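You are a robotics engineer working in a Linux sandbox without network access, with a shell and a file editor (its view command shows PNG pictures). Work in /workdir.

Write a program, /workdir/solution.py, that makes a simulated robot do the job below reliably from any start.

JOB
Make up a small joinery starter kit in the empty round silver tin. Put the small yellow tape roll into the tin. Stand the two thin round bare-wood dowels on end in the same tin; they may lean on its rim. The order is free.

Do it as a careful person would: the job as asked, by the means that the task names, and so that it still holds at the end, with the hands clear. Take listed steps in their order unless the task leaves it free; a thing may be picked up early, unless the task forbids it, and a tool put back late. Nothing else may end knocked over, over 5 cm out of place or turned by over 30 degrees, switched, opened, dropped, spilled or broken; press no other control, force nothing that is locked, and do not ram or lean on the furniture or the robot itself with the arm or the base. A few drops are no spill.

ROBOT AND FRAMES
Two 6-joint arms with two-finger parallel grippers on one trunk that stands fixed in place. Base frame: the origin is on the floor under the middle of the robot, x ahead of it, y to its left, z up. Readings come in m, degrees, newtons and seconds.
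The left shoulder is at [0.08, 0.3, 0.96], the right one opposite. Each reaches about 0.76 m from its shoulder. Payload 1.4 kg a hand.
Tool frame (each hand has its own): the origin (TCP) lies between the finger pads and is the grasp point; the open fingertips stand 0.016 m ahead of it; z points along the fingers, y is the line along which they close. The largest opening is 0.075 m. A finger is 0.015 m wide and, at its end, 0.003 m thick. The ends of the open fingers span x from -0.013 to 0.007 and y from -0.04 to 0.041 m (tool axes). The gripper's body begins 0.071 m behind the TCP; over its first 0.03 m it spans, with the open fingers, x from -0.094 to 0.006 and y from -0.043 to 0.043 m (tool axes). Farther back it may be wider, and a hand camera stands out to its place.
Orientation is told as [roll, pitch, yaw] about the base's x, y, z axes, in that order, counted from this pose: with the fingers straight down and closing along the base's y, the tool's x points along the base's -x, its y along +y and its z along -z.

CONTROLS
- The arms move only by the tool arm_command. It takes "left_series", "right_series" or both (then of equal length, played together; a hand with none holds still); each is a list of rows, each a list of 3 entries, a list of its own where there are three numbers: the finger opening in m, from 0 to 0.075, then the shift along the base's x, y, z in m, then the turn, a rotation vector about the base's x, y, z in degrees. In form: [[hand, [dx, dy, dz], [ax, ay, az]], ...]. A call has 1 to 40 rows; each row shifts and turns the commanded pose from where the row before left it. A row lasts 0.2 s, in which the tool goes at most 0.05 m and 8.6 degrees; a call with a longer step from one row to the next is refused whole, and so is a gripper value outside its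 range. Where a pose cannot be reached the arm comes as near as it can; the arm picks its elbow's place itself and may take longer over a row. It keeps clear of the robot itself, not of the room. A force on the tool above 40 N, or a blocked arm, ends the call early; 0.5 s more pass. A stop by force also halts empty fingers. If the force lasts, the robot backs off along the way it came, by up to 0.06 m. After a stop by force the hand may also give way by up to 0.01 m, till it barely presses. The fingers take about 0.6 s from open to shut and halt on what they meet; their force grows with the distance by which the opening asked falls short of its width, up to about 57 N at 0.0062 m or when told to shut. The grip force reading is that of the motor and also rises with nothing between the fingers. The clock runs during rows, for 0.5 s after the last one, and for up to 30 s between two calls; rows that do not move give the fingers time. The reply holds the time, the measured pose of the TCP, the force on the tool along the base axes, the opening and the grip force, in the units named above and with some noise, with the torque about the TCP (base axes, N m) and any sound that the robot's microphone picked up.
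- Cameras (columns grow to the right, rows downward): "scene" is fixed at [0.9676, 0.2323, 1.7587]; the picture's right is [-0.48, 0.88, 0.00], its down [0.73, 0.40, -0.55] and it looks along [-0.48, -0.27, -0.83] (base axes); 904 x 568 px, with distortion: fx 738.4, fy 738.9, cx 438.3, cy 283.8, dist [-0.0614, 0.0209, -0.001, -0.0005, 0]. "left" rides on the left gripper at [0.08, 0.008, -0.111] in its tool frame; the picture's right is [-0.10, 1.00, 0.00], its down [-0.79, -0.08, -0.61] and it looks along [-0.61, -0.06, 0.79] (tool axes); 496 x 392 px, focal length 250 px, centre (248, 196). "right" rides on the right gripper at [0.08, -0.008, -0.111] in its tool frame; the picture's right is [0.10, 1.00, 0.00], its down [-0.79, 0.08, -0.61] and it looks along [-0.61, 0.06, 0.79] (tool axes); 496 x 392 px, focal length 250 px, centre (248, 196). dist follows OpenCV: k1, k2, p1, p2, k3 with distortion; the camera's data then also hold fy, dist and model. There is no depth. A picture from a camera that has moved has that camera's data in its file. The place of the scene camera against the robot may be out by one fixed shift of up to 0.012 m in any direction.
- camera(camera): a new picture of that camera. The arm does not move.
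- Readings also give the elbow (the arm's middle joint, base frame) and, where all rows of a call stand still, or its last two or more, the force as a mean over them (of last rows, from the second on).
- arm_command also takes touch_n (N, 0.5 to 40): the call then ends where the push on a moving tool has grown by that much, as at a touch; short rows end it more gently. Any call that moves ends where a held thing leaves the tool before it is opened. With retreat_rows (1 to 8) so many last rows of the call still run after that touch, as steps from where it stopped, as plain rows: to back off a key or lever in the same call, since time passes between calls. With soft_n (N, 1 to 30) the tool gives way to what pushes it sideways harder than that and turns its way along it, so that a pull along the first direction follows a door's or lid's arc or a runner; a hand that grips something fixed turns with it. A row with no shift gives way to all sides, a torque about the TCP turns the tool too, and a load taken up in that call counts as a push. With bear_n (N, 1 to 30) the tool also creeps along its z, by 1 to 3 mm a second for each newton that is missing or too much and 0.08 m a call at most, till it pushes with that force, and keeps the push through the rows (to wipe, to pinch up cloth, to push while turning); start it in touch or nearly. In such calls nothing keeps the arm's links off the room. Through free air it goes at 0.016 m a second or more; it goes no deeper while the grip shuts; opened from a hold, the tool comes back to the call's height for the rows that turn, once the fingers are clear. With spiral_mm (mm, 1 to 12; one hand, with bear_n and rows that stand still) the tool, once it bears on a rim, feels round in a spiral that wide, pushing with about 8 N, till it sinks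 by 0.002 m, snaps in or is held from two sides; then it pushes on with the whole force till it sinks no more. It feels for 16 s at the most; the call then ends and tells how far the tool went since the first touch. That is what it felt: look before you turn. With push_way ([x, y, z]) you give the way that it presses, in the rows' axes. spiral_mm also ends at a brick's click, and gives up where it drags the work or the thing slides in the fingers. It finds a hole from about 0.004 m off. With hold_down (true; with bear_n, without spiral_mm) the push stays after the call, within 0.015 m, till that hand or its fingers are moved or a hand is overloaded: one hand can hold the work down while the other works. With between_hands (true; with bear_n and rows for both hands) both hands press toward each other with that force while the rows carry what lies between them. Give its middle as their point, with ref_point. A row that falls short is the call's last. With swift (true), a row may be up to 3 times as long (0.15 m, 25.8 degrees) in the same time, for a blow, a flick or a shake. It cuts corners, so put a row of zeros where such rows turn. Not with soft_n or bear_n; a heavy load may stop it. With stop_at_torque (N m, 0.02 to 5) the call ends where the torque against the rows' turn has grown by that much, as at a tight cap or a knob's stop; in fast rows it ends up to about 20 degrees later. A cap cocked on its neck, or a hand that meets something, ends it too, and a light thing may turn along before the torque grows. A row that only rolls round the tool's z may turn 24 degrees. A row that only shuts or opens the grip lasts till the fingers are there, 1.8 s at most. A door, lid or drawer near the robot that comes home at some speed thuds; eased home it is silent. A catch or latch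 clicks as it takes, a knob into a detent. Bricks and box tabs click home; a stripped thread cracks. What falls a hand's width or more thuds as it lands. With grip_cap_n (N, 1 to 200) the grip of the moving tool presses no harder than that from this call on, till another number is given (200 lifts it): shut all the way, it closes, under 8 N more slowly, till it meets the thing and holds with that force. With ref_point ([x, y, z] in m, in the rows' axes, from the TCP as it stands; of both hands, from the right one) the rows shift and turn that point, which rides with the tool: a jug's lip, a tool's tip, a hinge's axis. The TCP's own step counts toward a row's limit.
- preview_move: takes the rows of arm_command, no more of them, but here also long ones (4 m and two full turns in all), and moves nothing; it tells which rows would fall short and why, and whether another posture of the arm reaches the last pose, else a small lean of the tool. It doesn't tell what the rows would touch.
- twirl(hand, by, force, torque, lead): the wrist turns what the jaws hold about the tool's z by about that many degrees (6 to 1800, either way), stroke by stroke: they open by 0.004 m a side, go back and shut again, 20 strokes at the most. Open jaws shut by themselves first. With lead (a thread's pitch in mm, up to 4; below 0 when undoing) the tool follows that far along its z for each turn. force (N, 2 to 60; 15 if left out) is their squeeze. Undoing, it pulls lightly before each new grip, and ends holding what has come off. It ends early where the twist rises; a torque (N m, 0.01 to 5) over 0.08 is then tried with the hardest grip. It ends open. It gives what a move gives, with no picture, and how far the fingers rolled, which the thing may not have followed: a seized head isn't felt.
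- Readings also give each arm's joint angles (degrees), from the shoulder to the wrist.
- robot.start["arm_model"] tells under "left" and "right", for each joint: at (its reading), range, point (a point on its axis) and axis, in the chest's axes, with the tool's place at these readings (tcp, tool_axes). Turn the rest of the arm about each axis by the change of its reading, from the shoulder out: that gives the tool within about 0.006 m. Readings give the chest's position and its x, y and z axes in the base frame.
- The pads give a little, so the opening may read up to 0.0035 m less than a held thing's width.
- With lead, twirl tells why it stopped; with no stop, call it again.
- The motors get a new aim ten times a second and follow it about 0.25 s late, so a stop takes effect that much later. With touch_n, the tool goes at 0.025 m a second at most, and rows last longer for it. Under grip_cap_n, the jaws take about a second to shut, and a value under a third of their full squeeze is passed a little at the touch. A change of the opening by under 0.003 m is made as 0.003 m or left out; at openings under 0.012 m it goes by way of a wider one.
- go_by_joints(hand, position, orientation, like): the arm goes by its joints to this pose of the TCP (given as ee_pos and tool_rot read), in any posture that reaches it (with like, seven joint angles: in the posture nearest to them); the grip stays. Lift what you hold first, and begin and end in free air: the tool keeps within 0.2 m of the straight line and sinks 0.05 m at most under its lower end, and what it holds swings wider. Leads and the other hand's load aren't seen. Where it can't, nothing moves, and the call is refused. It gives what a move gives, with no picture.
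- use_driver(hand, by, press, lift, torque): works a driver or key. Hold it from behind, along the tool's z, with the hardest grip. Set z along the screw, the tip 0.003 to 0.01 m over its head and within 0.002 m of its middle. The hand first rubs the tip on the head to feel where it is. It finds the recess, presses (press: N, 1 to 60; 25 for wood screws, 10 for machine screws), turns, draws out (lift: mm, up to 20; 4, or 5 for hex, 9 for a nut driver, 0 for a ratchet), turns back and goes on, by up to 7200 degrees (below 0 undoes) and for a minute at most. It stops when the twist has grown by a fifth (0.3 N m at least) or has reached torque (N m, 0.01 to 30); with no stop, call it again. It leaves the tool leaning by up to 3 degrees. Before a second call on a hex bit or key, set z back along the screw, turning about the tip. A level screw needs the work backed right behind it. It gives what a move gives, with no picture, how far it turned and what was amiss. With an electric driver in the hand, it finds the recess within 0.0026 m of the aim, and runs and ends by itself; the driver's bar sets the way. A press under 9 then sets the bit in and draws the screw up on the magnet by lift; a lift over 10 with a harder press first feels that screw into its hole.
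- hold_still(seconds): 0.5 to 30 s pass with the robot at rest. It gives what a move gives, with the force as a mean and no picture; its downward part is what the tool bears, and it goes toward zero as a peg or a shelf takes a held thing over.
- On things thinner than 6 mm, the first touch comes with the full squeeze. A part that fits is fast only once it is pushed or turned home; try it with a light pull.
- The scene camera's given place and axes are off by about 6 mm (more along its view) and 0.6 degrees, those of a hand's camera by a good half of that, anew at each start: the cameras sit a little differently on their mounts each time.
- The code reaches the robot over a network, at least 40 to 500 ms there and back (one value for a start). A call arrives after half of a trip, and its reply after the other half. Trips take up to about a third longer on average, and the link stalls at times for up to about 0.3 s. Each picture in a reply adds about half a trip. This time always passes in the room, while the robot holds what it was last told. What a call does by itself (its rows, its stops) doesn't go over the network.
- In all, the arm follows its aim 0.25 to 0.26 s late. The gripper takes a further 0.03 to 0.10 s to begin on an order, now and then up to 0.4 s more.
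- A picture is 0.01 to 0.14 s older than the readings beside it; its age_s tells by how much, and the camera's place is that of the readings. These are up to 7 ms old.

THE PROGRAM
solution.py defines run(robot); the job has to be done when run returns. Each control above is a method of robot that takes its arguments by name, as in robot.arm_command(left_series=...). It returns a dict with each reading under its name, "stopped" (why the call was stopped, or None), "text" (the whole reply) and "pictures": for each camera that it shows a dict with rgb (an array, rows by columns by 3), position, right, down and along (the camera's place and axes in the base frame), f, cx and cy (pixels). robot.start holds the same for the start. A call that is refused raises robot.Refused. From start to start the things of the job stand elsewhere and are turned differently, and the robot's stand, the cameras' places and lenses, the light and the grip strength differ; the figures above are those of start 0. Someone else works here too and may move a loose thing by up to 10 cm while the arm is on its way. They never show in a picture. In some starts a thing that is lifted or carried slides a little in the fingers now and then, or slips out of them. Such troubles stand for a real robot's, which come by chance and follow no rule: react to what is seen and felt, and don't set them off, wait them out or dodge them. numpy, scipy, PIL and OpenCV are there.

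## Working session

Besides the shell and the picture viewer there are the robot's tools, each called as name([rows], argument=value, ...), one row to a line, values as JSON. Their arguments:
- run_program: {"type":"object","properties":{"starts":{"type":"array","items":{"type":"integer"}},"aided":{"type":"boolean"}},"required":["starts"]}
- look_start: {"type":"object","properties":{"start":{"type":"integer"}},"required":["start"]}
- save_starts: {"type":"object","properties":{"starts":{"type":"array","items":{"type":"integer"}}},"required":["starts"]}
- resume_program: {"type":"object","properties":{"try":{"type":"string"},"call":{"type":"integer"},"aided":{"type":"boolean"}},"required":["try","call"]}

Start 0 reads:
time: 0.0
left_ee_pos: [0.3962, 0.3012, 0.8858]
left_tool_rot: [0.4, 0.1, -0.3]
left_force: [-0.9, 0.1, 0.7]
left_torque: [-0.01, 0.03, 0.01]
left_opening: 0.0749
left_grasp_force: 0.0
left_joint angles: [0.0, 26.7, 0.0, 93.2, 60.3, 90.4, -0.3]
left_elbow: [0.1991, 0.3, 1.1959]
right_ee_pos: [0.3961, -0.2999, 0.8842]
right_tool_rot: [0.4, 0.3, 0.1]
right_force: [-1.1, 0.7, -0.2]
right_torque: [0.02, -0.01, 0.01]
right_opening: 0.0749
right_grasp_force: 0.1
right_joint angles: [-0.1, 26.8, 0.0, 93.3, 60.1, 89.6, -0.3]
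right_elbow: [0.199, -0.3001, 1.1959]
chest position: [0.0002, 0.0, 0.9601]
chest axes: [[1.0, 0.0, 0.0], [0.0, 1.0, 0.0], [0.0, 0.0, 1.0]]
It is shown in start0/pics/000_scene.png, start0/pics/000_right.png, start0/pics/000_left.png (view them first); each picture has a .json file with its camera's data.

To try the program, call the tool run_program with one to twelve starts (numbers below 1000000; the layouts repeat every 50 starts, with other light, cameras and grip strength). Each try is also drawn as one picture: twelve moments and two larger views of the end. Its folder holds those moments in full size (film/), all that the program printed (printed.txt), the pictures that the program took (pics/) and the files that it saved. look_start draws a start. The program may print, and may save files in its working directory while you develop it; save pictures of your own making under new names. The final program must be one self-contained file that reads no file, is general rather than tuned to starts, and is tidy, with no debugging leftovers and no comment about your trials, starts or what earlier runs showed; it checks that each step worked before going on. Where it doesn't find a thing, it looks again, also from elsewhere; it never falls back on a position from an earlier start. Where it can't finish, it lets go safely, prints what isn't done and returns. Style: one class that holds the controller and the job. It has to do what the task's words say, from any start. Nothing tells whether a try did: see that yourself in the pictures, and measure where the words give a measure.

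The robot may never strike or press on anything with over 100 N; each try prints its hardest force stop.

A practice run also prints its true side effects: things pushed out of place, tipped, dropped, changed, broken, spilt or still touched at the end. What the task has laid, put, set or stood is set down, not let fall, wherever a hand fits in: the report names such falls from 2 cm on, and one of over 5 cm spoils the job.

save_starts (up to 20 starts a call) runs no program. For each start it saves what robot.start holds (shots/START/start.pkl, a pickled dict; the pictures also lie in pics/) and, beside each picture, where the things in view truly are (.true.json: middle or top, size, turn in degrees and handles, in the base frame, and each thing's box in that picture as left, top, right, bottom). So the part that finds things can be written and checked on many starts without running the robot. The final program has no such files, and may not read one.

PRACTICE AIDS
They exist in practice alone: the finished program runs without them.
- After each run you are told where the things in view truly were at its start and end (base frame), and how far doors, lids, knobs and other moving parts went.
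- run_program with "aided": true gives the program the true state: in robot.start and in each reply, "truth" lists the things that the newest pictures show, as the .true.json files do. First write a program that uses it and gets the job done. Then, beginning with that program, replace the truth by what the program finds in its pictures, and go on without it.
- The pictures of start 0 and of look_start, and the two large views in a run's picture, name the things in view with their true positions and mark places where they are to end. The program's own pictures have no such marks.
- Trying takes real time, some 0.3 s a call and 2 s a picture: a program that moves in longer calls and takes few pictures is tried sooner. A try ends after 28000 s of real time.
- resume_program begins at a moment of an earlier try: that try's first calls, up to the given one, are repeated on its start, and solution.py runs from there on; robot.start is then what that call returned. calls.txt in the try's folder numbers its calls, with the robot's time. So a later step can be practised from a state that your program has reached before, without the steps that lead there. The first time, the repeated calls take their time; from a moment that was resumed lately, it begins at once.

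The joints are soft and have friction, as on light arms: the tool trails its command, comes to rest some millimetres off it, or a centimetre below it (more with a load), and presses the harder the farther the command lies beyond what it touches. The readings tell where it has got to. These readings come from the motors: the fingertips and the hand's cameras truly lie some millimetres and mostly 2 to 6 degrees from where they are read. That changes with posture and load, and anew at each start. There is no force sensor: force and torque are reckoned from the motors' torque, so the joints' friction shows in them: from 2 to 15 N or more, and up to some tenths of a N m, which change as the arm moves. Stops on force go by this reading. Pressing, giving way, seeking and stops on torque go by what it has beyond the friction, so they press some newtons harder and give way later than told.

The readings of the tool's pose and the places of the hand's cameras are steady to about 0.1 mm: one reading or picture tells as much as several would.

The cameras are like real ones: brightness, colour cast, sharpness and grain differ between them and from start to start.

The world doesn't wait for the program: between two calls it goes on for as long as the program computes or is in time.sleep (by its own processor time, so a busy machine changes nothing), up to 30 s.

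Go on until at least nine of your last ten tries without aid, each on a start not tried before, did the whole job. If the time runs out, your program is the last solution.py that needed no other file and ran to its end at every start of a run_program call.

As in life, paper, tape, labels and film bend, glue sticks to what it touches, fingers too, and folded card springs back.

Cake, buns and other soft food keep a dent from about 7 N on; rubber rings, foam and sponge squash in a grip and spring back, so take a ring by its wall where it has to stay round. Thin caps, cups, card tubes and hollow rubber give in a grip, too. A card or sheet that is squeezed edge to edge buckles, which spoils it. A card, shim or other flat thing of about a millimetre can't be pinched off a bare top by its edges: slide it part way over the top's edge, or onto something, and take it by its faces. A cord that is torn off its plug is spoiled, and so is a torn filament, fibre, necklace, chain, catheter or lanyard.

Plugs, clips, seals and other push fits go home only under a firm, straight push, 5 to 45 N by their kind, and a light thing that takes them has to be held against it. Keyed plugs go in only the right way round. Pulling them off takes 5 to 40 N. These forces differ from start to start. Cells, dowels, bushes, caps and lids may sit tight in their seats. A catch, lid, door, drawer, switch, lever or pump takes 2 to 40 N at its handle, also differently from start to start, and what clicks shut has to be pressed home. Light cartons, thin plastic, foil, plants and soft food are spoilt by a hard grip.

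```bash
cd /workdir; ls -laR . | head -50; cat start0/pics/*.json; nproc; free -g; python3 -V; pip list 2>/dev/null
```

```text
.:
total 16
drwxr-xr-x  4 agent agent 4096 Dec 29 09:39 .
drwxr-xr-x 22 root  root  4096 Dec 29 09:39 ..
drwxr-xr-x  2 agent agent 4096 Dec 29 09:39 pics
drwxr-xr-x  3 agent agent 4096 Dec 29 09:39 start0

./pics:
total 8
drwxr-xr-x 2 agent agent 4096 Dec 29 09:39 .
drwxr-xr-x 4 agent agent 4096 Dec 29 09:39 ..

./start0:
total 12
drwxr-xr-x 3 agent agent 4096 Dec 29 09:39 .
drwxr-xr-x 4 agent agent 4096 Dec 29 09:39 ..
drwxr-xr-x 2 agent agent 4096 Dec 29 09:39 pics

./start0/pics:
total 1200
drwxr-xr-x 2 agent agent   4096 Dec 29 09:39 .
drwxr-xr-x 3 agent agent   4096 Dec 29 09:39 ..
-rw-r--r-- 1 agent agent    198 Jan  1  1970 000_left.json
-rw-r--r-- 1 agent agent 266774 Jan  1  1970 000_left.png
-rw-r--r-- 1 agent agent    197 Jan  1  1970 000_right.json
-rw-r--r-- 1 agent agent 218797 Jan  1  1970 000_right.png
-rw-r--r-- 1 agent agent    276 Jan  1  1970 000_scene.json
-rw-r--r-- 1 agent agent 713335 Jan  1  1970 000_scene.png
{"position": [0.3159, 0.3082, 0.9976], "right": [0.1027, 0.9947, 0.0063], "down": [0.7888, -0.0852, 0.6086], "along": [0.606, -0.0575, -0.7934], "f": 249.5, "cx": 248.0, "cy": 196.0, "age_s": 0.138}{"position": [0.3167, -0.3091, 0.9951], "right": [-0.1001, 0.995, 0.0075], "down": [0.7905, 0.0749, 0.6079], "along": [0.6043, 0.0667, -0.794], "f": 249.5, "cx": 248.0, "cy": 196.0, "age_s": 0.121}{"position": [0.9676, 0.2323, 1.7587], "right": [-0.4834, 0.8754, 0.0], "down": [0.7308, 0.4035, -0.5505], "along": [-0.482, -0.2661, -0.8348], "f": 738.4, "cx": 438.3, "cy": 283.8, "fy": 738.9, "dist": [-0.0614, 0.0209, -0.001, -0.0005, 0], "model": "radial", "age_s": 0.122}2
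               total        used        free      shared  buff/cache   available
Mem:               3           0           3           0           0           3
Swap:              0           0           0
Python 3.13.15
```

View /workdir/start0/pics/000_scene.png

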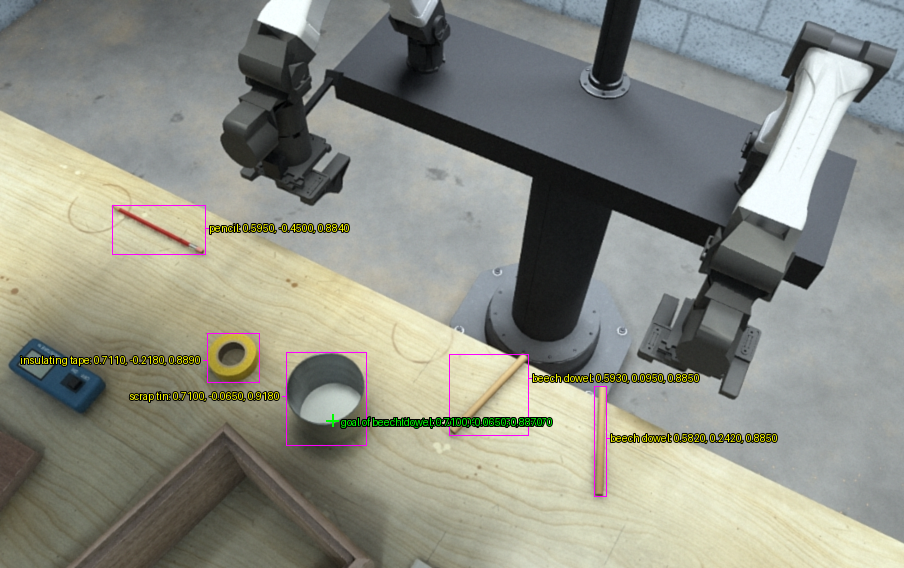

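View /workdir/start0/pics/000_right.png

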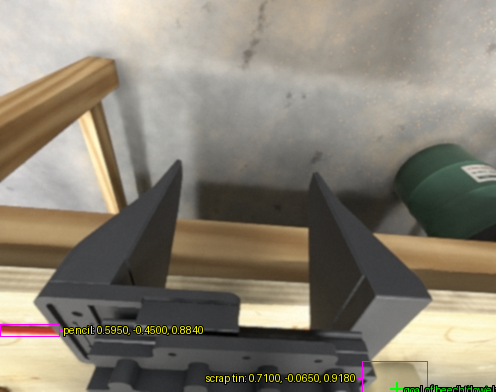

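View /workdir/start0/pics/000_left.png

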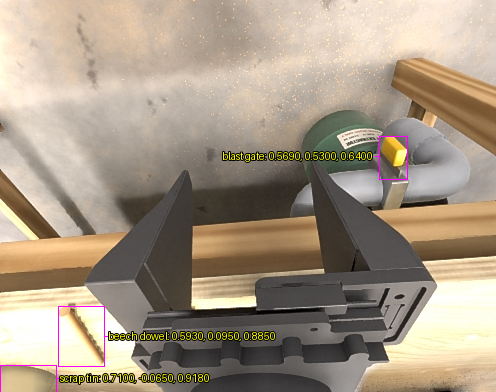

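save_starts(starts=[0,1,2,3,4,5,6,7,8,9,10,11,12,13,14,15,16,17,18,19])

```text
shots/0: start.pkl, pics/000_scene.true.json, pics/000_right.true.json, pics/000_left.true.json
shots/1: start.pkl, pics/000_scene.true.json, pics/000_right.true.json, pics/000_left.true.json
shots/2: start.pkl, pics/000_scene.true.json, pics/000_right.true.json, pics/000_left.true.json
shots/3: start.pkl, pics/000_scene.true.json, pics/000_right.true.json, pics/000_left.true.json
shots/4: start.pkl, pics/000_scene.true.json, pics/000_right.true.json, pics/000_left.true.json
shots/5: start.pkl, pics/000_scene.true.json, pics/000_right.true.json, pics/000_left.true.json
shots/6: start.pkl, pics/000_scene.true.json, pics/000_right.true.json, pics/000_left.true.json
shots/7: start.pkl, pics/000_scene.true.json, pics/000_right.true.json, pics/000_left.true.json
shots/8: start.pkl, pics/000_scene.true.json, pics/000_right.true.json, pics/000_left.true.json
shots/9: start.pkl, pics/000_scene.true.json, pics/000_right.true.json, pics/000_left.true.json
shots/10: start.pkl, pics/000_scene.true.json, pics/000_right.true.json, pics/000_left.true.json
shots/11: start.pkl, pics/000_scene.true.json, pics/000_right.true.json, pics/000_left.true.json
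shots/12: start.pkl, pics/000_scene.true.json, pics/000_right.true.json, pics/000_left.true.json
shots/13: start.pkl, pics/000_scene.true.json, pics/000_right.true.json, pics/000_left.true.json
shots/14: start.pkl, pics/000_scene.true.json, pics/000_right.true.json, pics/000_left.true.json
shots/15: start.pkl, pics/000_scene.true.json, pics/000_right.true.json, pics/000_left.true.json
shots/16: start.pkl, pics/000_scene.true.json, pics/000_right.true.json, pics/000_left.true.json
shots/17: start.pkl, pics/000_scene.true.json, pics/000_right.true.json, pics/000_left.true.json
shots/18: start.pkl, pics/000_scene.true.json, pics/000_right.true.json, pics/000_left.true.json
shots/19: start.pkl, pics/000_scene.true.json, pics/000_right.true.json, pics/000_left.true.json
```

```bash
cd /workdir; ls -R shots/0; cat shots/0/pics/000_scene.true.json; python3 -c "
import pickle,pprint
s=pickle.load(open('shots/0/start.pkl','rb'))
for k,v in s.items():
    if k=='pictures':
        for c,p in v.items(): print(c,{a:(b if a!='rgb' else b.shape) for a,b in p.items()})
    else: print(k,':');pprint.pprint(v,width=200)
"; python3 -c "
import numpy,scipy,cv2,PIL;print(numpy.__version__,scipy.__version__,cv2.__version__,PIL.__version__)"; python3 -c "import matplotlib"; python3 -c "import torch"; python3 -c "import sklearn"; which gcc g++ cc
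```

```text
shots/0:
pics
start.pkl

shots/0/pics:
000_left.json
000_left.png
000_left.true.json
000_right.json
000_right.png
000_right.true.json
000_scene.json
000_scene.png
000_scene.true.json
{"time_s": 0.0, "things": [{"name": "insulating tape", "centre": [0.711, -0.218, 0.889], "size": [0.062, 0.062, 0.019], "yaw": -136.0, "tilt": 0, "foot_top_z": [0.88, 0.899], "box": [207, 333, 259, 382]}, {"name": "scrap tin", "centre": [0.71, -0.065, 0.918], "size": [0.092, 0.09, 0.075], "yaw": 69.0, "tilt": 0, "foot_top_z": [0.88, 0.955], "box": [286, 352, 366, 445]}, {"name": "beech dowel", "centre": [0.582, 0.242, 0.885], "size": [0.14, 0.01, 0.01], "yaw": 21.0, "tilt": 0, "foot_top_z": [0.88, 0.89], "box": [594, 386, 606, 496]}, {"name": "beech dowel", "centre": [0.593, 0.095, 0.885], "size": [0.14, 0.01, 0.01], "yaw": 166.0, "tilt": 0, "foot_top_z": [0.88, 0.89], "box": [449, 354, 528, 435]}, {"name": "pencil", "centre": [0.595, -0.45, 0.884], "size": [0.172, 0.008, 0.008], "yaw": -90.0, "tilt": 0, "foot_top_z": [0.88, 0.888], "box": [112, 205, 205, 254]}, {"name": "blast gate", "centre": [0.569, 0.53, 0.64], "handles": [[0.537, 0.53, 0.64]], "moves": "slides", "axis": [-1.0, 0.0, 0.0], "now": 0.0, "shut_open": [0.0, 0.07]}]}stopped :
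None
text :
('time: 0.0\n'
 'left_ee_pos: [0.3962, 0.3012, 0.8858]\n'
 'left_tool_rot: [0.4, 0.1, -0.3]\n'
 'left_force: [-0.9, 0.1, 0.7]\n'
 'left_torque: [-0.01, 0.03, 0.01]\n'
 'left_opening: 0.0749\n'
 'left_grasp_force: 0.0\n'
 'left_joint angles: [0.0, 26.7, 0.0, 93.2, 60.3, 90.4, -0.3]\n'
 'left_elbow: [0.1991, 0.3, 1.1959]\n'
 'right_ee_pos: [0.3961, -0.2999, 0.8842]\n'
 'right_tool_rot: [0.4, 0.3, 0.1]\n'
 'right_force: [-1.1, 0.7, -0.2]\n'
 'right_torque: [0.02, -0.01, 0.01]\n'
 'right_opening: 0.0749\n'
 'right_grasp_force: 0.1\n'
 'right_joint angles: [-0.1, 26.8, 0.0, 93.3, 60.1, 89.6, -0.3]\n'
 'right_elbow: [0.199, -0.3001, 1.1959]\n'
 'chest position: [0.0002, 0.0, 0.9601]\n'
 'chest axes: [[1.0, 0.0, 0.0], [0.0, 1.0, 0.0], [0.0, 0.0, 1.0]]')
time :
0.0
left_ee_pos :
[0.3962, 0.3012, 0.8858]
left_tool_rot :
[0.4, 0.1, -0.3]
left_force :
[-0.9, 0.1, 0.7]
left_torque :
[-0.01, 0.03, 0.01]
left_opening :
0.0749
left_grasp_force :
0.0
left_joint angles :
[0.0, 26.7, 0.0, 93.2, 60.3, 90.4, -0.3]
left_elbow :
[0.1991, 0.3, 1.1959]
right_ee_pos :
[0.3961, -0.2999, 0.8842]
right_tool_rot :
[0.4, 0.3, 0.1]
right_force :
[-1.1, 0.7, -0.2]
right_torque :
[0.02, -0.01, 0.01]
right_opening :
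0.0749
right_grasp_force :
0.1
right_joint angles :
[-0.1, 26.8, 0.0, 93.3, 60.1, 89.6, -0.3]
right_elbow :
[0.199, -0.3001, 1.1959]
chest position :
[0.0002, 0.0, 0.9601]
chest axes :
[[1.0, 0.0, 0.0], [0.0, 1.0, 0.0], [0.0, 0.0, 1.0]]
scene {'position': array([0.9676, 0.2323, 1.7587]), 'right': array([-0.4834,  0.8754,  0.    ]), 'down': array([ 0.7308,  0.4035, -0.5505]), 'along': array([-0.482 , -0.2661, -0.8348]), 'f': 738.4, 'cx': 438.3, 'cy': 283.8, 'fy': 738.9, 'dist': array([-0.0614,  0.0209, -0.001 , -0.0005,  0.    ]), 'model': 'radial', 'age_s': 0.122, 'rgb': (568, 904, 3)}
right {'position': array([ 0.3167, -0.3091,  0.9951]), 'right': array([-0.1001,  0.995 ,  0.0075]), 'down': array([0.7905, 0.0749, 0.6079]), 'along': array([ 0.6043,  0.0667, -0.794 ]), 'f': 249.5, 'cx': 248.0, 'cy': 196.0, 'age_s': 0.121, 'rgb': (392, 496, 3)}
left {'position': array([0.3159, 0.3082, 0.9976]), 'right': array([0.1027, 0.9947, 0.0063]), 'down': array([ 0.7888, -0.0852,  0.6086]), 'along': array([ 0.606 , -0.0575, -0.7934]), 'f': 249.5, 'cx': 248.0, 'cy': 196.0, 'age_s': 0.138, 'rgb': (392, 496, 3)}
arm_model :
{'left': {'at': [0.02, 26.68, 0.0, 93.21, 60.26, 90.4, -0.29],
          'axis': [[0.0, 0.0, -1.0], [0.0003, 1.0, 0.0], [0.0, 0.0, 0.0], [0.0003, 1.0, 0.0], [0.0003, 1.0, 0.0], [1.0, -0.0003, -0.0025], [0.0025, -0.007, 1.0]],
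          'point': [[0.06, 0.3, -0.0409], [0.08, 0.3, 0.0], [0.08, 0.3, 0.0], [0.1985, 0.2999, 0.2359], [0.4408, 0.2999, 0.1658], [0.4802, 0.2999, 0.0917], [0.4406, 0.3001, 0.0565]],
          'range': [[-148.0, 173.0], [-88.0, 118.0], [0.0, 0.0], [2.0, 175.0], [-88.0, 88.0], [2.0, 178.0], [-118.0, 118.0]],
          'slides': [False, False, False, False, False, False, False],
          'tcp': [0.3962, 0.3013, -0.0743],
          'tool_axes': [[-1.0, 0.0053, 0.0026], [0.0053, 1.0, 0.007], [-0.0025, 0.007, -1.0]]},
 'right': {'at': [-0.14, 26.84, 0.0, 93.35, 60.09, 89.61, -0.29],
           'axis': [[0.0, 0.0, 1.0], [0.0025, 1.0, 0.0], [0.0, 0.0, 0.0], [0.0025, 1.0, 0.0], [0.0025, 1.0, 0.0], [-1.0, 0.0025, 0.0048], [-0.0048, 0.0068, -1.0]],
           'point': [[0.06, -0.3, -0.0409], [0.08, -0.3, 0.0], [0.08, -0.3, 0.0], [0.1992, -0.3003, 0.2356], [0.4411, -0.3009, 0.1643], [0.4803, -0.301, 0.0901], [0.4406, -0.3007, 0.055]],
           'range': [[-148.0, 173.0], [-88.0, 118.0], [0.0, 0.0], [2.0, 175.0], [-88.0, 88.0], [2.0, 178.0], [-118.0, 118.0]],
           'slides': [False, False, False, False, False, False, False],
           'tcp': [0.396, -0.2999, -0.0758],
           'tool_axes': [[-1.0, -0.0025, 0.0048], [-0.0025, 1.0, 0.0069], [-0.0048, 0.0068, -1.0]]}}
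2.3.5 1.16.1 4.12.0 12.3.0Traceback (most recent call last):
  File "<string>", line 1, in <module>
    import matplotlib
ModuleNotFoundError: No module named 'matplotlib'
Traceback (most recent call last):
  File "<string>", line 1, in <module>
    import torch
ModuleNotFoundError: No module named 'torch'
Traceback (most recent call last):
  File "<string>", line 1, in <module>
    import sklearn
ModuleNotFoundError: No module named 'sklearn'
which: no gcc in (/usr/local/sbin:/usr/local/bin:/usr/sbin:/usr/bin:/sbin:/bin)
which: no g++ in (/usr/local/sbin:/usr/local/bin:/usr/sbin:/usr/bin:/sbin:/bin)
which: no cc in (/usr/local/sbin:/usr/local/bin:/usr/sbin:/usr/bin:/sbin:/bin)
```

```bash
cd /workdir; mkdir -p dev; cat > dev/mont.py <<'E'
import sys,cv2,numpy as np
def mont(files,out,cols=3,scale=1.0,labels=None):
    ims=[]
    for i,f in enumerate(files):
        im=cv2.imread(f) if isinstance(f,str) else f
        im=cv2.resize(im,None,fx=scale,fy=scale,interpolation=cv2.INTER_AREA if scale<1 else cv2.INTER_CUBIC)
        lab=labels[i] if labels else (f[-32:] if isinstance(f,str) else str(i))
        cv2.putText(im,lab,(3,14),0,0.45,(0,0,0),3);cv2.putText(im,lab,(3,14),0,0.45,(0,255,255),1)
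        ims.append(im)
    h=max(i.shape[0] for i in ims);w=max(i.shape[1] for i in ims)
    rows=(len(ims)+cols-1)//cols
    M=np.zeros((rows*h,cols*w,3),np.uint8)
    for i,im in enumerate(ims):
        M[i//cols*h:i//cols*h+im.shape[0],i%cols*w:i%cols*w+im.shape[1]]=im
    cv2.imwrite(out,M)
if __name__=='__main__':
    mont(sys.argv[4:],sys.argv[1],int(sys.argv[2]),float(sys.argv[3]))
E
python3 dev/mont.py dev/m1.png 3 0.7 shots/{1,2,3,4,5,6,7,8,9}/pics/000_scene.png
python3 dev/mont.py dev/m2.png 3 0.7 shots/{10,11,12,13,14,15,16,17,18}/pics/000_scene.png
python3 - <<'E'
import json,pickle
for s in range(20):
    t=json.load(open(f'shots/{s}/pics/000_scene.true.json'))
    st=pickle.load(open(f'shots/{s}/start.pkl','rb'))
    p=st['pictures']['scene']
    print(s,p['position'],p['along'],p['f'],p['rgb'].shape,st['left_ee_pos'],st['chest position'])
    for th in t['things']:
        if 'size' in th: print('    ',th['name'],th['centre'],th['size'],th['yaw'],th['tilt'],th['foot_top_z'])
E
```

```text
0 [0.9676 0.2323 1.7587] [-0.482  -0.2661 -0.8348] 738.4 (568, 904, 3) [0.3962, 0.3012, 0.8858] [0.0002, 0.0, 0.9601]
     insulating tape [0.711, -0.218, 0.889] [0.062, 0.062, 0.019] -136.0 0 [0.88, 0.899]
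     scrap tin [0.71, -0.065, 0.918] [0.092, 0.09, 0.075] 69.0 0 [0.88, 0.955]
     beech dowel [0.582, 0.242, 0.885] [0.14, 0.01, 0.01] 21.0 0 [0.88, 0.89]
     beech dowel [0.593, 0.095, 0.885] [0.14, 0.01, 0.01] 166.0 0 [0.88, 0.89]
     pencil [0.595, -0.45, 0.884] [0.172, 0.008, 0.008] -90.0 0 [0.88, 0.888]
1 [-0.0348 -0.7675  1.8767] [ 0.3322  0.6268 -0.7048] 738.4 (568, 904, 3) [0.3056, 0.2987, 0.8849] [0.0, 0.0001, 0.9599]
     insulating tape [0.565, -0.138, 0.889] [0.062, 0.062, 0.019] 79.0 0 [0.88, 0.899]
     scrap tin [0.47, -0.008, 0.918] [0.092, 0.09, 0.075] 61.0 0 [0.88, 0.955]
     beech dowel [0.586, 0.274, 0.885] [0.14, 0.01, 0.01] 68.0 0 [0.88, 0.89]
     beech dowel [0.401, 0.177, 0.885] [0.14, 0.01, 0.01] 72.0 0 [0.88, 0.89]
     pencil [0.445, -0.4, 0.884] [0.172, 0.008, 0.008] -90.0 0 [0.88, 0.888]
     moisture meter [0.695, -0.356, 0.893] [0.136, 0.05, 0.026] -90.0 0 [0.88, 0.906]
2 [ 0.7077 -0.6544  1.5435] [-0.32    0.6795 -0.6602] 594.1 (568, 904, 3) [0.3088, 0.3019, 0.8864] [-0.0, 0.0002, 0.96]
     insulating tape [0.537, -0.302, 0.889] [0.062, 0.062, 0.019] -8.0 0 [0.88, 0.899]
     scrap tin [0.528, -0.119, 0.918] [0.092, 0.09, 0.075] 16.0 0 [0.88, 0.955]
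     beech dowel [0.404, 0.238, 0.885] [0.14, 0.01, 0.01] 114.0 0 [0.88, 0.89]
     beech dowel [0.563, 0.184, 0.885] [0.14, 0.01, 0.01] -78.0 0 [0.88, 0.89]
     pencil [0.445, -0.4, 0.884] [0.172, 0.008, 0.008] -90.0 0 [0.88, 0.888]
     moisture meter [0.695, -0.356, 0.893] [0.136, 0.05, 0.026] -90.0 0 [0.88, 0.906]
3 [1.1721 0.3071 1.5034] [-0.753  -0.3514 -0.5563] 738.4 (568, 904, 3) [0.3931, 0.3006, 0.8886] [-0.0, -0.0001, 0.96]
     insulating tape [0.563, -0.224, 0.889] [0.062, 0.062, 0.019] 142.0 0 [0.88, 0.899]
     scrap tin [0.699, -0.124, 0.918] [0.092, 0.09, 0.075] 147.0 0 [0.88, 0.955]
     beech dowel [0.614, 0.187, 0.885] [0.14, 0.01, 0.01] 142.0 0 [0.88, 0.89]
     beech dowel [0.682, 0.005, 0.885] [0.14, 0.01, 0.01] 14.0 0 [0.88, 0.89]
     pencil [0.595, -0.45, 0.884] [0.172, 0.008, 0.008] -90.0 0 [0.88, 0.888]
4 [0.8697 0.2833 1.7235] [-0.5181 -0.2933 -0.8034] 614.3 (568, 904, 3) [0.306, 0.2983, 0.8854] [-0.0, -0.0, 0.96]
     insulating tape [0.441, -0.258, 0.889] [0.062, 0.062, 0.019] 63.0 0 [0.88, 0.899]
     scrap tin [0.439, 0.025, 0.918] [0.092, 0.09, 0.075] 131.0 0 [0.88, 0.955]
     beech dowel [0.585, 0.272, 0.885] [0.14, 0.01, 0.01] -62.0 0 [0.88, 0.89]
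     beech dowel [0.595, 0.056, 0.885] [0.14, 0.01, 0.01] 72.0 0 [0.88, 0.89]
     pencil [0.445, -0.45, 0.884] [0.172, 0.008, 0.008] -90.0 0 [0.88, 0.888]
     moisture meter [0.695, -0.406, 0.893] [0.136, 0.05, 0.026] -90.0 0 [0.88, 0.906]
5 [ 0.8702 -0.4479  1.6362] [-0.3944  0.4938 -0.775 ] 622.3 (568, 904, 3) [0.3979, 0.2997, 0.8859] [0.0003, -0.0001, 0.9598]
     insulating tape [0.656, -0.206, 0.889] [0.062, 0.062, 0.019] 154.0 0 [0.88, 0.899]
     scrap tin [0.625, 0.004, 0.918] [0.092, 0.09, 0.075] -7.0 0 [0.88, 0.955]
     beech dowel [0.645, 0.232, 0.885] [0.14, 0.01, 0.01] -13.0 0 [0.88, 0.89]
     beech dowel [0.515, 0.072, 0.885] [0.14, 0.01, 0.01] 104.0 0 [0.88, 0.89]
     pencil [0.545, -0.4, 0.884] [0.172, 0.008, 0.008] -90.0 0 [0.88, 0.888]
     moisture meter [0.795, -0.356, 0.893] [0.136, 0.05, 0.026] -90.0 0 [0.88, 0.906]
6 [0.0281 0.3488 1.7727] [ 0.3442 -0.4545 -0.8215] 738.4 (568, 904, 3) [0.306, 0.3002, 0.8854] [-0.0001, 0.0002, 0.9599]
     insulating tape [0.364, -0.241, 0.889] [0.062, 0.062, 0.019] -140.0 0 [0.88, 0.899]
     scrap tin [0.474, 0.021, 0.918] [0.092, 0.09, 0.075] 139.0 0 [0.88, 0.955]
     beech dowel [0.461, 0.197, 0.885] [0.14, 0.01, 0.01] -12.0 0 [0.88, 0.89]
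     beech dowel [0.47, 0.13, 0.885] [0.14, 0.01, 0.01] 0.0 0 [0.88, 0.89]
     pencil [0.395, -0.4, 0.884] [0.172, 0.008, 0.008] -90.0 0 [0.88, 0.888]
     moisture meter [0.645, -0.356, 0.893] [0.136, 0.05, 0.026] -90.0 0 [0.88, 0.906]
     sanding block [0.67, -0.61, 0.895] [0.11, 0.062, 0.03] -10.0 0 [0.88, 0.91]
7 [0.9855 0.3608 1.5322] [-0.6749 -0.458  -0.5785] 729.7 (568, 904, 3) [0.303, 0.2976, 0.8859] [-0.0001, 0.0001, 0.96]
     insulating tape [0.504, -0.29, 0.889] [0.062, 0.062, 0.019] 127.0 0 [0.88, 0.899]
     scrap tin [0.477, -0.112, 0.918] [0.092, 0.09, 0.075] -111.0 0 [0.88, 0.955]
     beech dowel [0.435, 0.143, 0.885] [0.14, 0.01, 0.01] -152.0 0 [0.88, 0.89]
     beech dowel [0.576, 0.069, 0.885] [0.14, 0.01, 0.01] 125.0 0 [0.88, 0.89]
     pencil [0.445, -0.45, 0.884] [0.172, 0.008, 0.008] -90.0 0 [0.88, 0.888]
     moisture meter [0.695, -0.406, 0.893] [0.136, 0.05, 0.026] -90.0 0 [0.88, 0.906]
8 [0.8501 0.6035 1.5816] [-0.4649 -0.5707 -0.6768] 617.4 (568, 904, 3) [0.3022, 0.3028, 0.8921] [-0.0001, 0.0, 0.96]
     insulating tape [0.424, -0.08, 0.889] [0.062, 0.062, 0.019] 113.0 0 [0.88, 0.899]
     scrap tin [0.471, 0.112, 0.918] [0.092, 0.09, 0.075] 12.0 0 [0.88, 0.955]
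     beech dowel [0.55, 0.367, 0.885] [0.14, 0.01, 0.01] -48.0 0 [0.88, 0.89]
     beech dowel [0.61, 0.106, 0.885] [0.14, 0.01, 0.01] -74.0 0 [0.88, 0.89]
     pencil [0.445, -0.35, 0.884] [0.172, 0.008, 0.008] -90.0 0 [0.88, 0.888]
     moisture meter [0.695, -0.306, 0.893] [0.136, 0.05, 0.026] -90.0 0 [0.88, 0.906]
9 [0.2451 0.6896 1.6605] [ 0.1927 -0.644  -0.7403] 578.6 (568, 904, 3) [0.3097, 0.302, 0.8869] [-0.0001, 0.0001, 0.9601]
     insulating tape [0.525, -0.187, 0.889] [0.062, 0.062, 0.019] -66.0 0 [0.88, 0.899]
     scrap tin [0.515, -0.001, 0.918] [0.092, 0.09, 0.075] 179.0 0 [0.88, 0.955]
     beech dowel [0.488, 0.376, 0.885] [0.14, 0.01, 0.01] -52.0 0 [0.88, 0.89]
     beech dowel [0.546, 0.137, 0.885] [0.14, 0.01, 0.01] -62.0 0 [0.88, 0.89]
     pencil [0.395, -0.35, 0.884] [0.172, 0.008, 0.008] -90.0 0 [0.88, 0.888]
     moisture meter [0.645, -0.306, 0.893] [0.136, 0.05, 0.026] -90.0 0 [0.88, 0.906]
     sanding block [0.67, -0.56, 0.895] [0.11, 0.062, 0.03] -10.0 0 [0.88, 0.91]
10 [0.218  0.4787 1.7348] [ 0.2309 -0.5353 -0.8125] 539.1 (568, 904, 3) [0.3061, 0.2976, 0.8848] [0.0001, 0.0001, 0.9601]
     insulating tape [0.597, -0.294, 0.889] [0.062, 0.062, 0.019] 179.0 0 [0.88, 0.899]
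     scrap tin [0.514, -0.177, 0.918] [0.092, 0.09, 0.075] 84.0 0 [0.88, 0.955]
     beech dowel [0.492, 0.202, 0.885] [0.14, 0.01, 0.01] 49.0 0 [0.88, 0.89]
     beech dowel [0.594, 0.116, 0.885] [0.14, 0.01, 0.01] -116.0 0 [0.88, 0.89]
     pencil [0.445, -0.5, 0.884] [0.172, 0.008, 0.008] -90.0 0 [0.88, 0.888]
     moisture meter [0.695, -0.456, 0.893] [0.136, 0.05, 0.026] -90.0 0 [0.88, 0.906]
11 [1.1921 0.312  1.8523] [-0.6559 -0.2786 -0.7016] 738.4 (568, 904, 3) [0.3067, 0.3004, 0.8855] [-0.0, 0.0002, 0.9602]
     insulating tape [0.431, -0.246, 0.889] [0.062, 0.062, 0.019] 157.0 0 [0.88, 0.899]
     scrap tin [0.494, -0.044, 0.918] [0.092, 0.09, 0.075] 97.0 0 [0.88, 0.955]
     beech dowel [0.53, 0.178, 0.885] [0.14, 0.01, 0.01] 14.0 0 [0.88, 0.89]
     beech dowel [0.458, 0.098, 0.885] [0.14, 0.01, 0.01] 36.0 0 [0.88, 0.89]
     pencil [0.395, -0.45, 0.884] [0.172, 0.008, 0.008] -90.0 0 [0.88, 0.888]
     moisture meter [0.645, -0.406, 0.893] [0.136, 0.05, 0.026] -90.0 0 [0.88, 0.906]
12 [ 0.9554 -0.7229  1.8168] [-0.453   0.5802 -0.6768] 738.4 (568, 904, 3) [0.3028, 0.2999, 0.8876] [-0.0, 0.0, 0.9599]
     insulating tape [0.559, -0.179, 0.889] [0.062, 0.062, 0.019] 61.0 0 [0.88, 0.899]
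     scrap tin [0.475, -0.04, 0.918] [0.092, 0.09, 0.075] -88.0 0 [0.88, 0.955]
     beech dowel [0.454, 0.272, 0.885] [0.14, 0.01, 0.01] -44.0 0 [0.88, 0.89]
     beech dowel [0.581, 0.14, 0.885] [0.14, 0.01, 0.01] -127.0 0 [0.88, 0.89]
     pencil [0.445, -0.4, 0.884] [0.172, 0.008, 0.008] -90.0 0 [0.88, 0.888]
     moisture meter [0.695, -0.356, 0.893] [0.136, 0.05, 0.026] -90.0 0 [0.88, 0.906]
13 [ 0.4837 -0.5208  1.7678] [-0.1647  0.4943 -0.8535] 547.6 (568, 904, 3) [0.3055, 0.2991, 0.8848] [-0.0, 0.0, 0.9599]
     insulating tape [0.507, -0.304, 0.889] [0.062, 0.062, 0.019] 138.0 0 [0.88, 0.899]
     scrap tin [0.431, -0.074, 0.918] [0.092, 0.09, 0.075] -169.0 0 [0.88, 0.955]
     beech dowel [0.428, 0.26, 0.885] [0.14, 0.01, 0.01] -67.0 0 [0.88, 0.89]
     beech dowel [0.458, 0.078, 0.885] [0.14, 0.01, 0.01] -65.0 0 [0.88, 0.89]
     pencil [0.395, -0.4, 0.884] [0.172, 0.008, 0.008] -90.0 0 [0.88, 0.888]
     moisture meter [0.645, -0.356, 0.893] [0.136, 0.05, 0.026] -90.0 0 [0.88, 0.906]
14 [ 0.2271 -0.5094  1.7381] [ 0.2191  0.5546 -0.8028] 635.2 (568, 904, 3) [0.3059, 0.2985, 0.8852] [0.0, 0.0002, 0.9601]
     insulating tape [0.493, -0.303, 0.889] [0.062, 0.062, 0.019] -35.0 0 [0.88, 0.899]
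     scrap tin [0.448, -0.11, 0.918] [0.092, 0.09, 0.075] 15.0 0 [0.88, 0.955]
     beech dowel [0.51, 0.247, 0.885] [0.14, 0.01, 0.01] -50.0 0 [0.88, 0.89]
     beech dowel [0.524, 0.157, 0.885] [0.14, 0.01, 0.01] 2.0 0 [0.88, 0.89]
     pencil [0.395, -0.4, 0.884] [0.172, 0.008, 0.008] -90.0 0 [0.88, 0.888]
     moisture meter [0.645, -0.356, 0.893] [0.136, 0.05, 0.026] -90.0 0 [0.88, 0.906]
15 [ 0.1871 -0.4537  1.7405] [ 0.2149  0.5266 -0.8225] 545.5 (568, 904, 3) [0.3011, 0.3001, 0.8873] [-0.0, -0.0001, 0.9599]
     insulating tape [0.546, -0.092, 0.889] [0.062, 0.062, 0.019] -59.0 0 [0.88, 0.899]
     scrap tin [0.427, 0.06, 0.918] [0.092, 0.09, 0.075] -73.0 0 [0.88, 0.955]
     beech dowel [0.568, 0.304, 0.885] [0.14, 0.01, 0.01] 101.0 0 [0.88, 0.89]
     beech dowel [0.553, 0.153, 0.885] [0.14, 0.01, 0.01] 5.0 0 [0.88, 0.89]
     pencil [0.445, -0.35, 0.884] [0.172, 0.008, 0.008] -90.0 0 [0.88, 0.888]
     moisture meter [0.695, -0.306, 0.893] [0.136, 0.05, 0.026] -90.0 0 [0.88, 0.906]
16 [-0.1561  0.5721  2.018 ] [ 0.4863 -0.4031 -0.7752] 738.4 (568, 904, 3) [0.3016, 0.3004, 0.8881] [0.0001, -0.0, 0.9599]
     insulating tape [0.559, -0.301, 0.889] [0.062, 0.062, 0.019] 131.0 0 [0.88, 0.899]
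     scrap tin [0.508, -0.138, 0.918] [0.092, 0.09, 0.075] 58.0 0 [0.88, 0.955]
     beech dowel [0.579, 0.335, 0.885] [0.14, 0.01, 0.01] -101.0 0 [0.88, 0.89]
     beech dowel [0.549, 0.146, 0.885] [0.14, 0.01, 0.01] -4.0 0 [0.88, 0.89]
     pencil [0.445, -0.4, 0.884] [0.172, 0.008, 0.008] -90.0 0 [0.88, 0.888]
     moisture meter [0.695, -0.356, 0.893] [0.136, 0.05, 0.026] -90.0 0 [0.88, 0.906]
17 [1.133  0.3361 1.5028] [-0.7302 -0.416  -0.542 ] 738.4 (568, 904, 3) [0.3991, 0.3024, 0.8852] [-0.0, 0.0001, 0.9598]
     insulating tape [0.664, -0.243, 0.889] [0.062, 0.062, 0.019] -22.0 0 [0.88, 0.899]
     scrap tin [0.599, -0.085, 0.918] [0.092, 0.09, 0.075] 68.0 0 [0.88, 0.955]
     beech dowel [0.53, 0.218, 0.885] [0.14, 0.01, 0.01] 150.0 0 [0.88, 0.89]
     beech dowel [0.567, 0.14, 0.885] [0.14, 0.01, 0.01] 3.0 0 [0.88, 0.89]
     pencil [0.545, -0.4, 0.884] [0.172, 0.008, 0.008] -90.0 0 [0.88, 0.888]
     moisture meter [0.795, -0.356, 0.893] [0.136, 0.05, 0.026] -90.0 0 [0.88, 0.906]
18 [ 0.9036 -0.5456  1.5056] [-0.5481  0.6059 -0.5765] 738.4 (568, 904, 3) [0.307, 0.2979, 0.8851] [0.0001, 0.0001, 0.96]
     insulating tape [0.544, -0.147, 0.889] [0.062, 0.062, 0.019] 107.0 0 [0.88, 0.899]
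     scrap tin [0.542, -0.026, 0.918] [0.092, 0.09, 0.075] -114.0 0 [0.88, 0.955]
     beech dowel [0.526, 0.179, 0.885] [0.14, 0.01, 0.01] -150.0 0 [0.88, 0.89]
     beech dowel [0.562, 0.099, 0.885] [0.14, 0.01, 0.01] 9.0 0 [0.88, 0.89]
     pencil [0.445, -0.45, 0.884] [0.172, 0.008, 0.008] -90.0 0 [0.88, 0.888]
19 [1.0481 0.2999 1.5313] [-0.7028 -0.375  -0.6045] 683.2 (568, 904, 3) [0.3066, 0.3002, 0.8842] [0.0001, 0.0001, 0.96]
     insulating tape [0.559, -0.275, 0.889] [0.062, 0.062, 0.019] 90.0 0 [0.88, 0.899]
     scrap tin [0.523, -0.023, 0.918] [0.092, 0.09, 0.075] 80.0 0 [0.88, 0.955]
     beech dowel [0.519, 0.225, 0.885] [0.14, 0.01, 0.01] -170.0 0 [0.88, 0.89]
     beech dowel [0.512, 0.11, 0.885] [0.14, 0.01, 0.01] 165.0 0 [0.88, 0.89]
     pencil [0.445, -0.4, 0.884] [0.172, 0.008, 0.008] -90.0 0 [0.88, 0.888]
     moisture meter [0.695, -0.356, 0.893] [0.136, 0.05, 0.026] -90.0 0 [0.88, 0.906]
```

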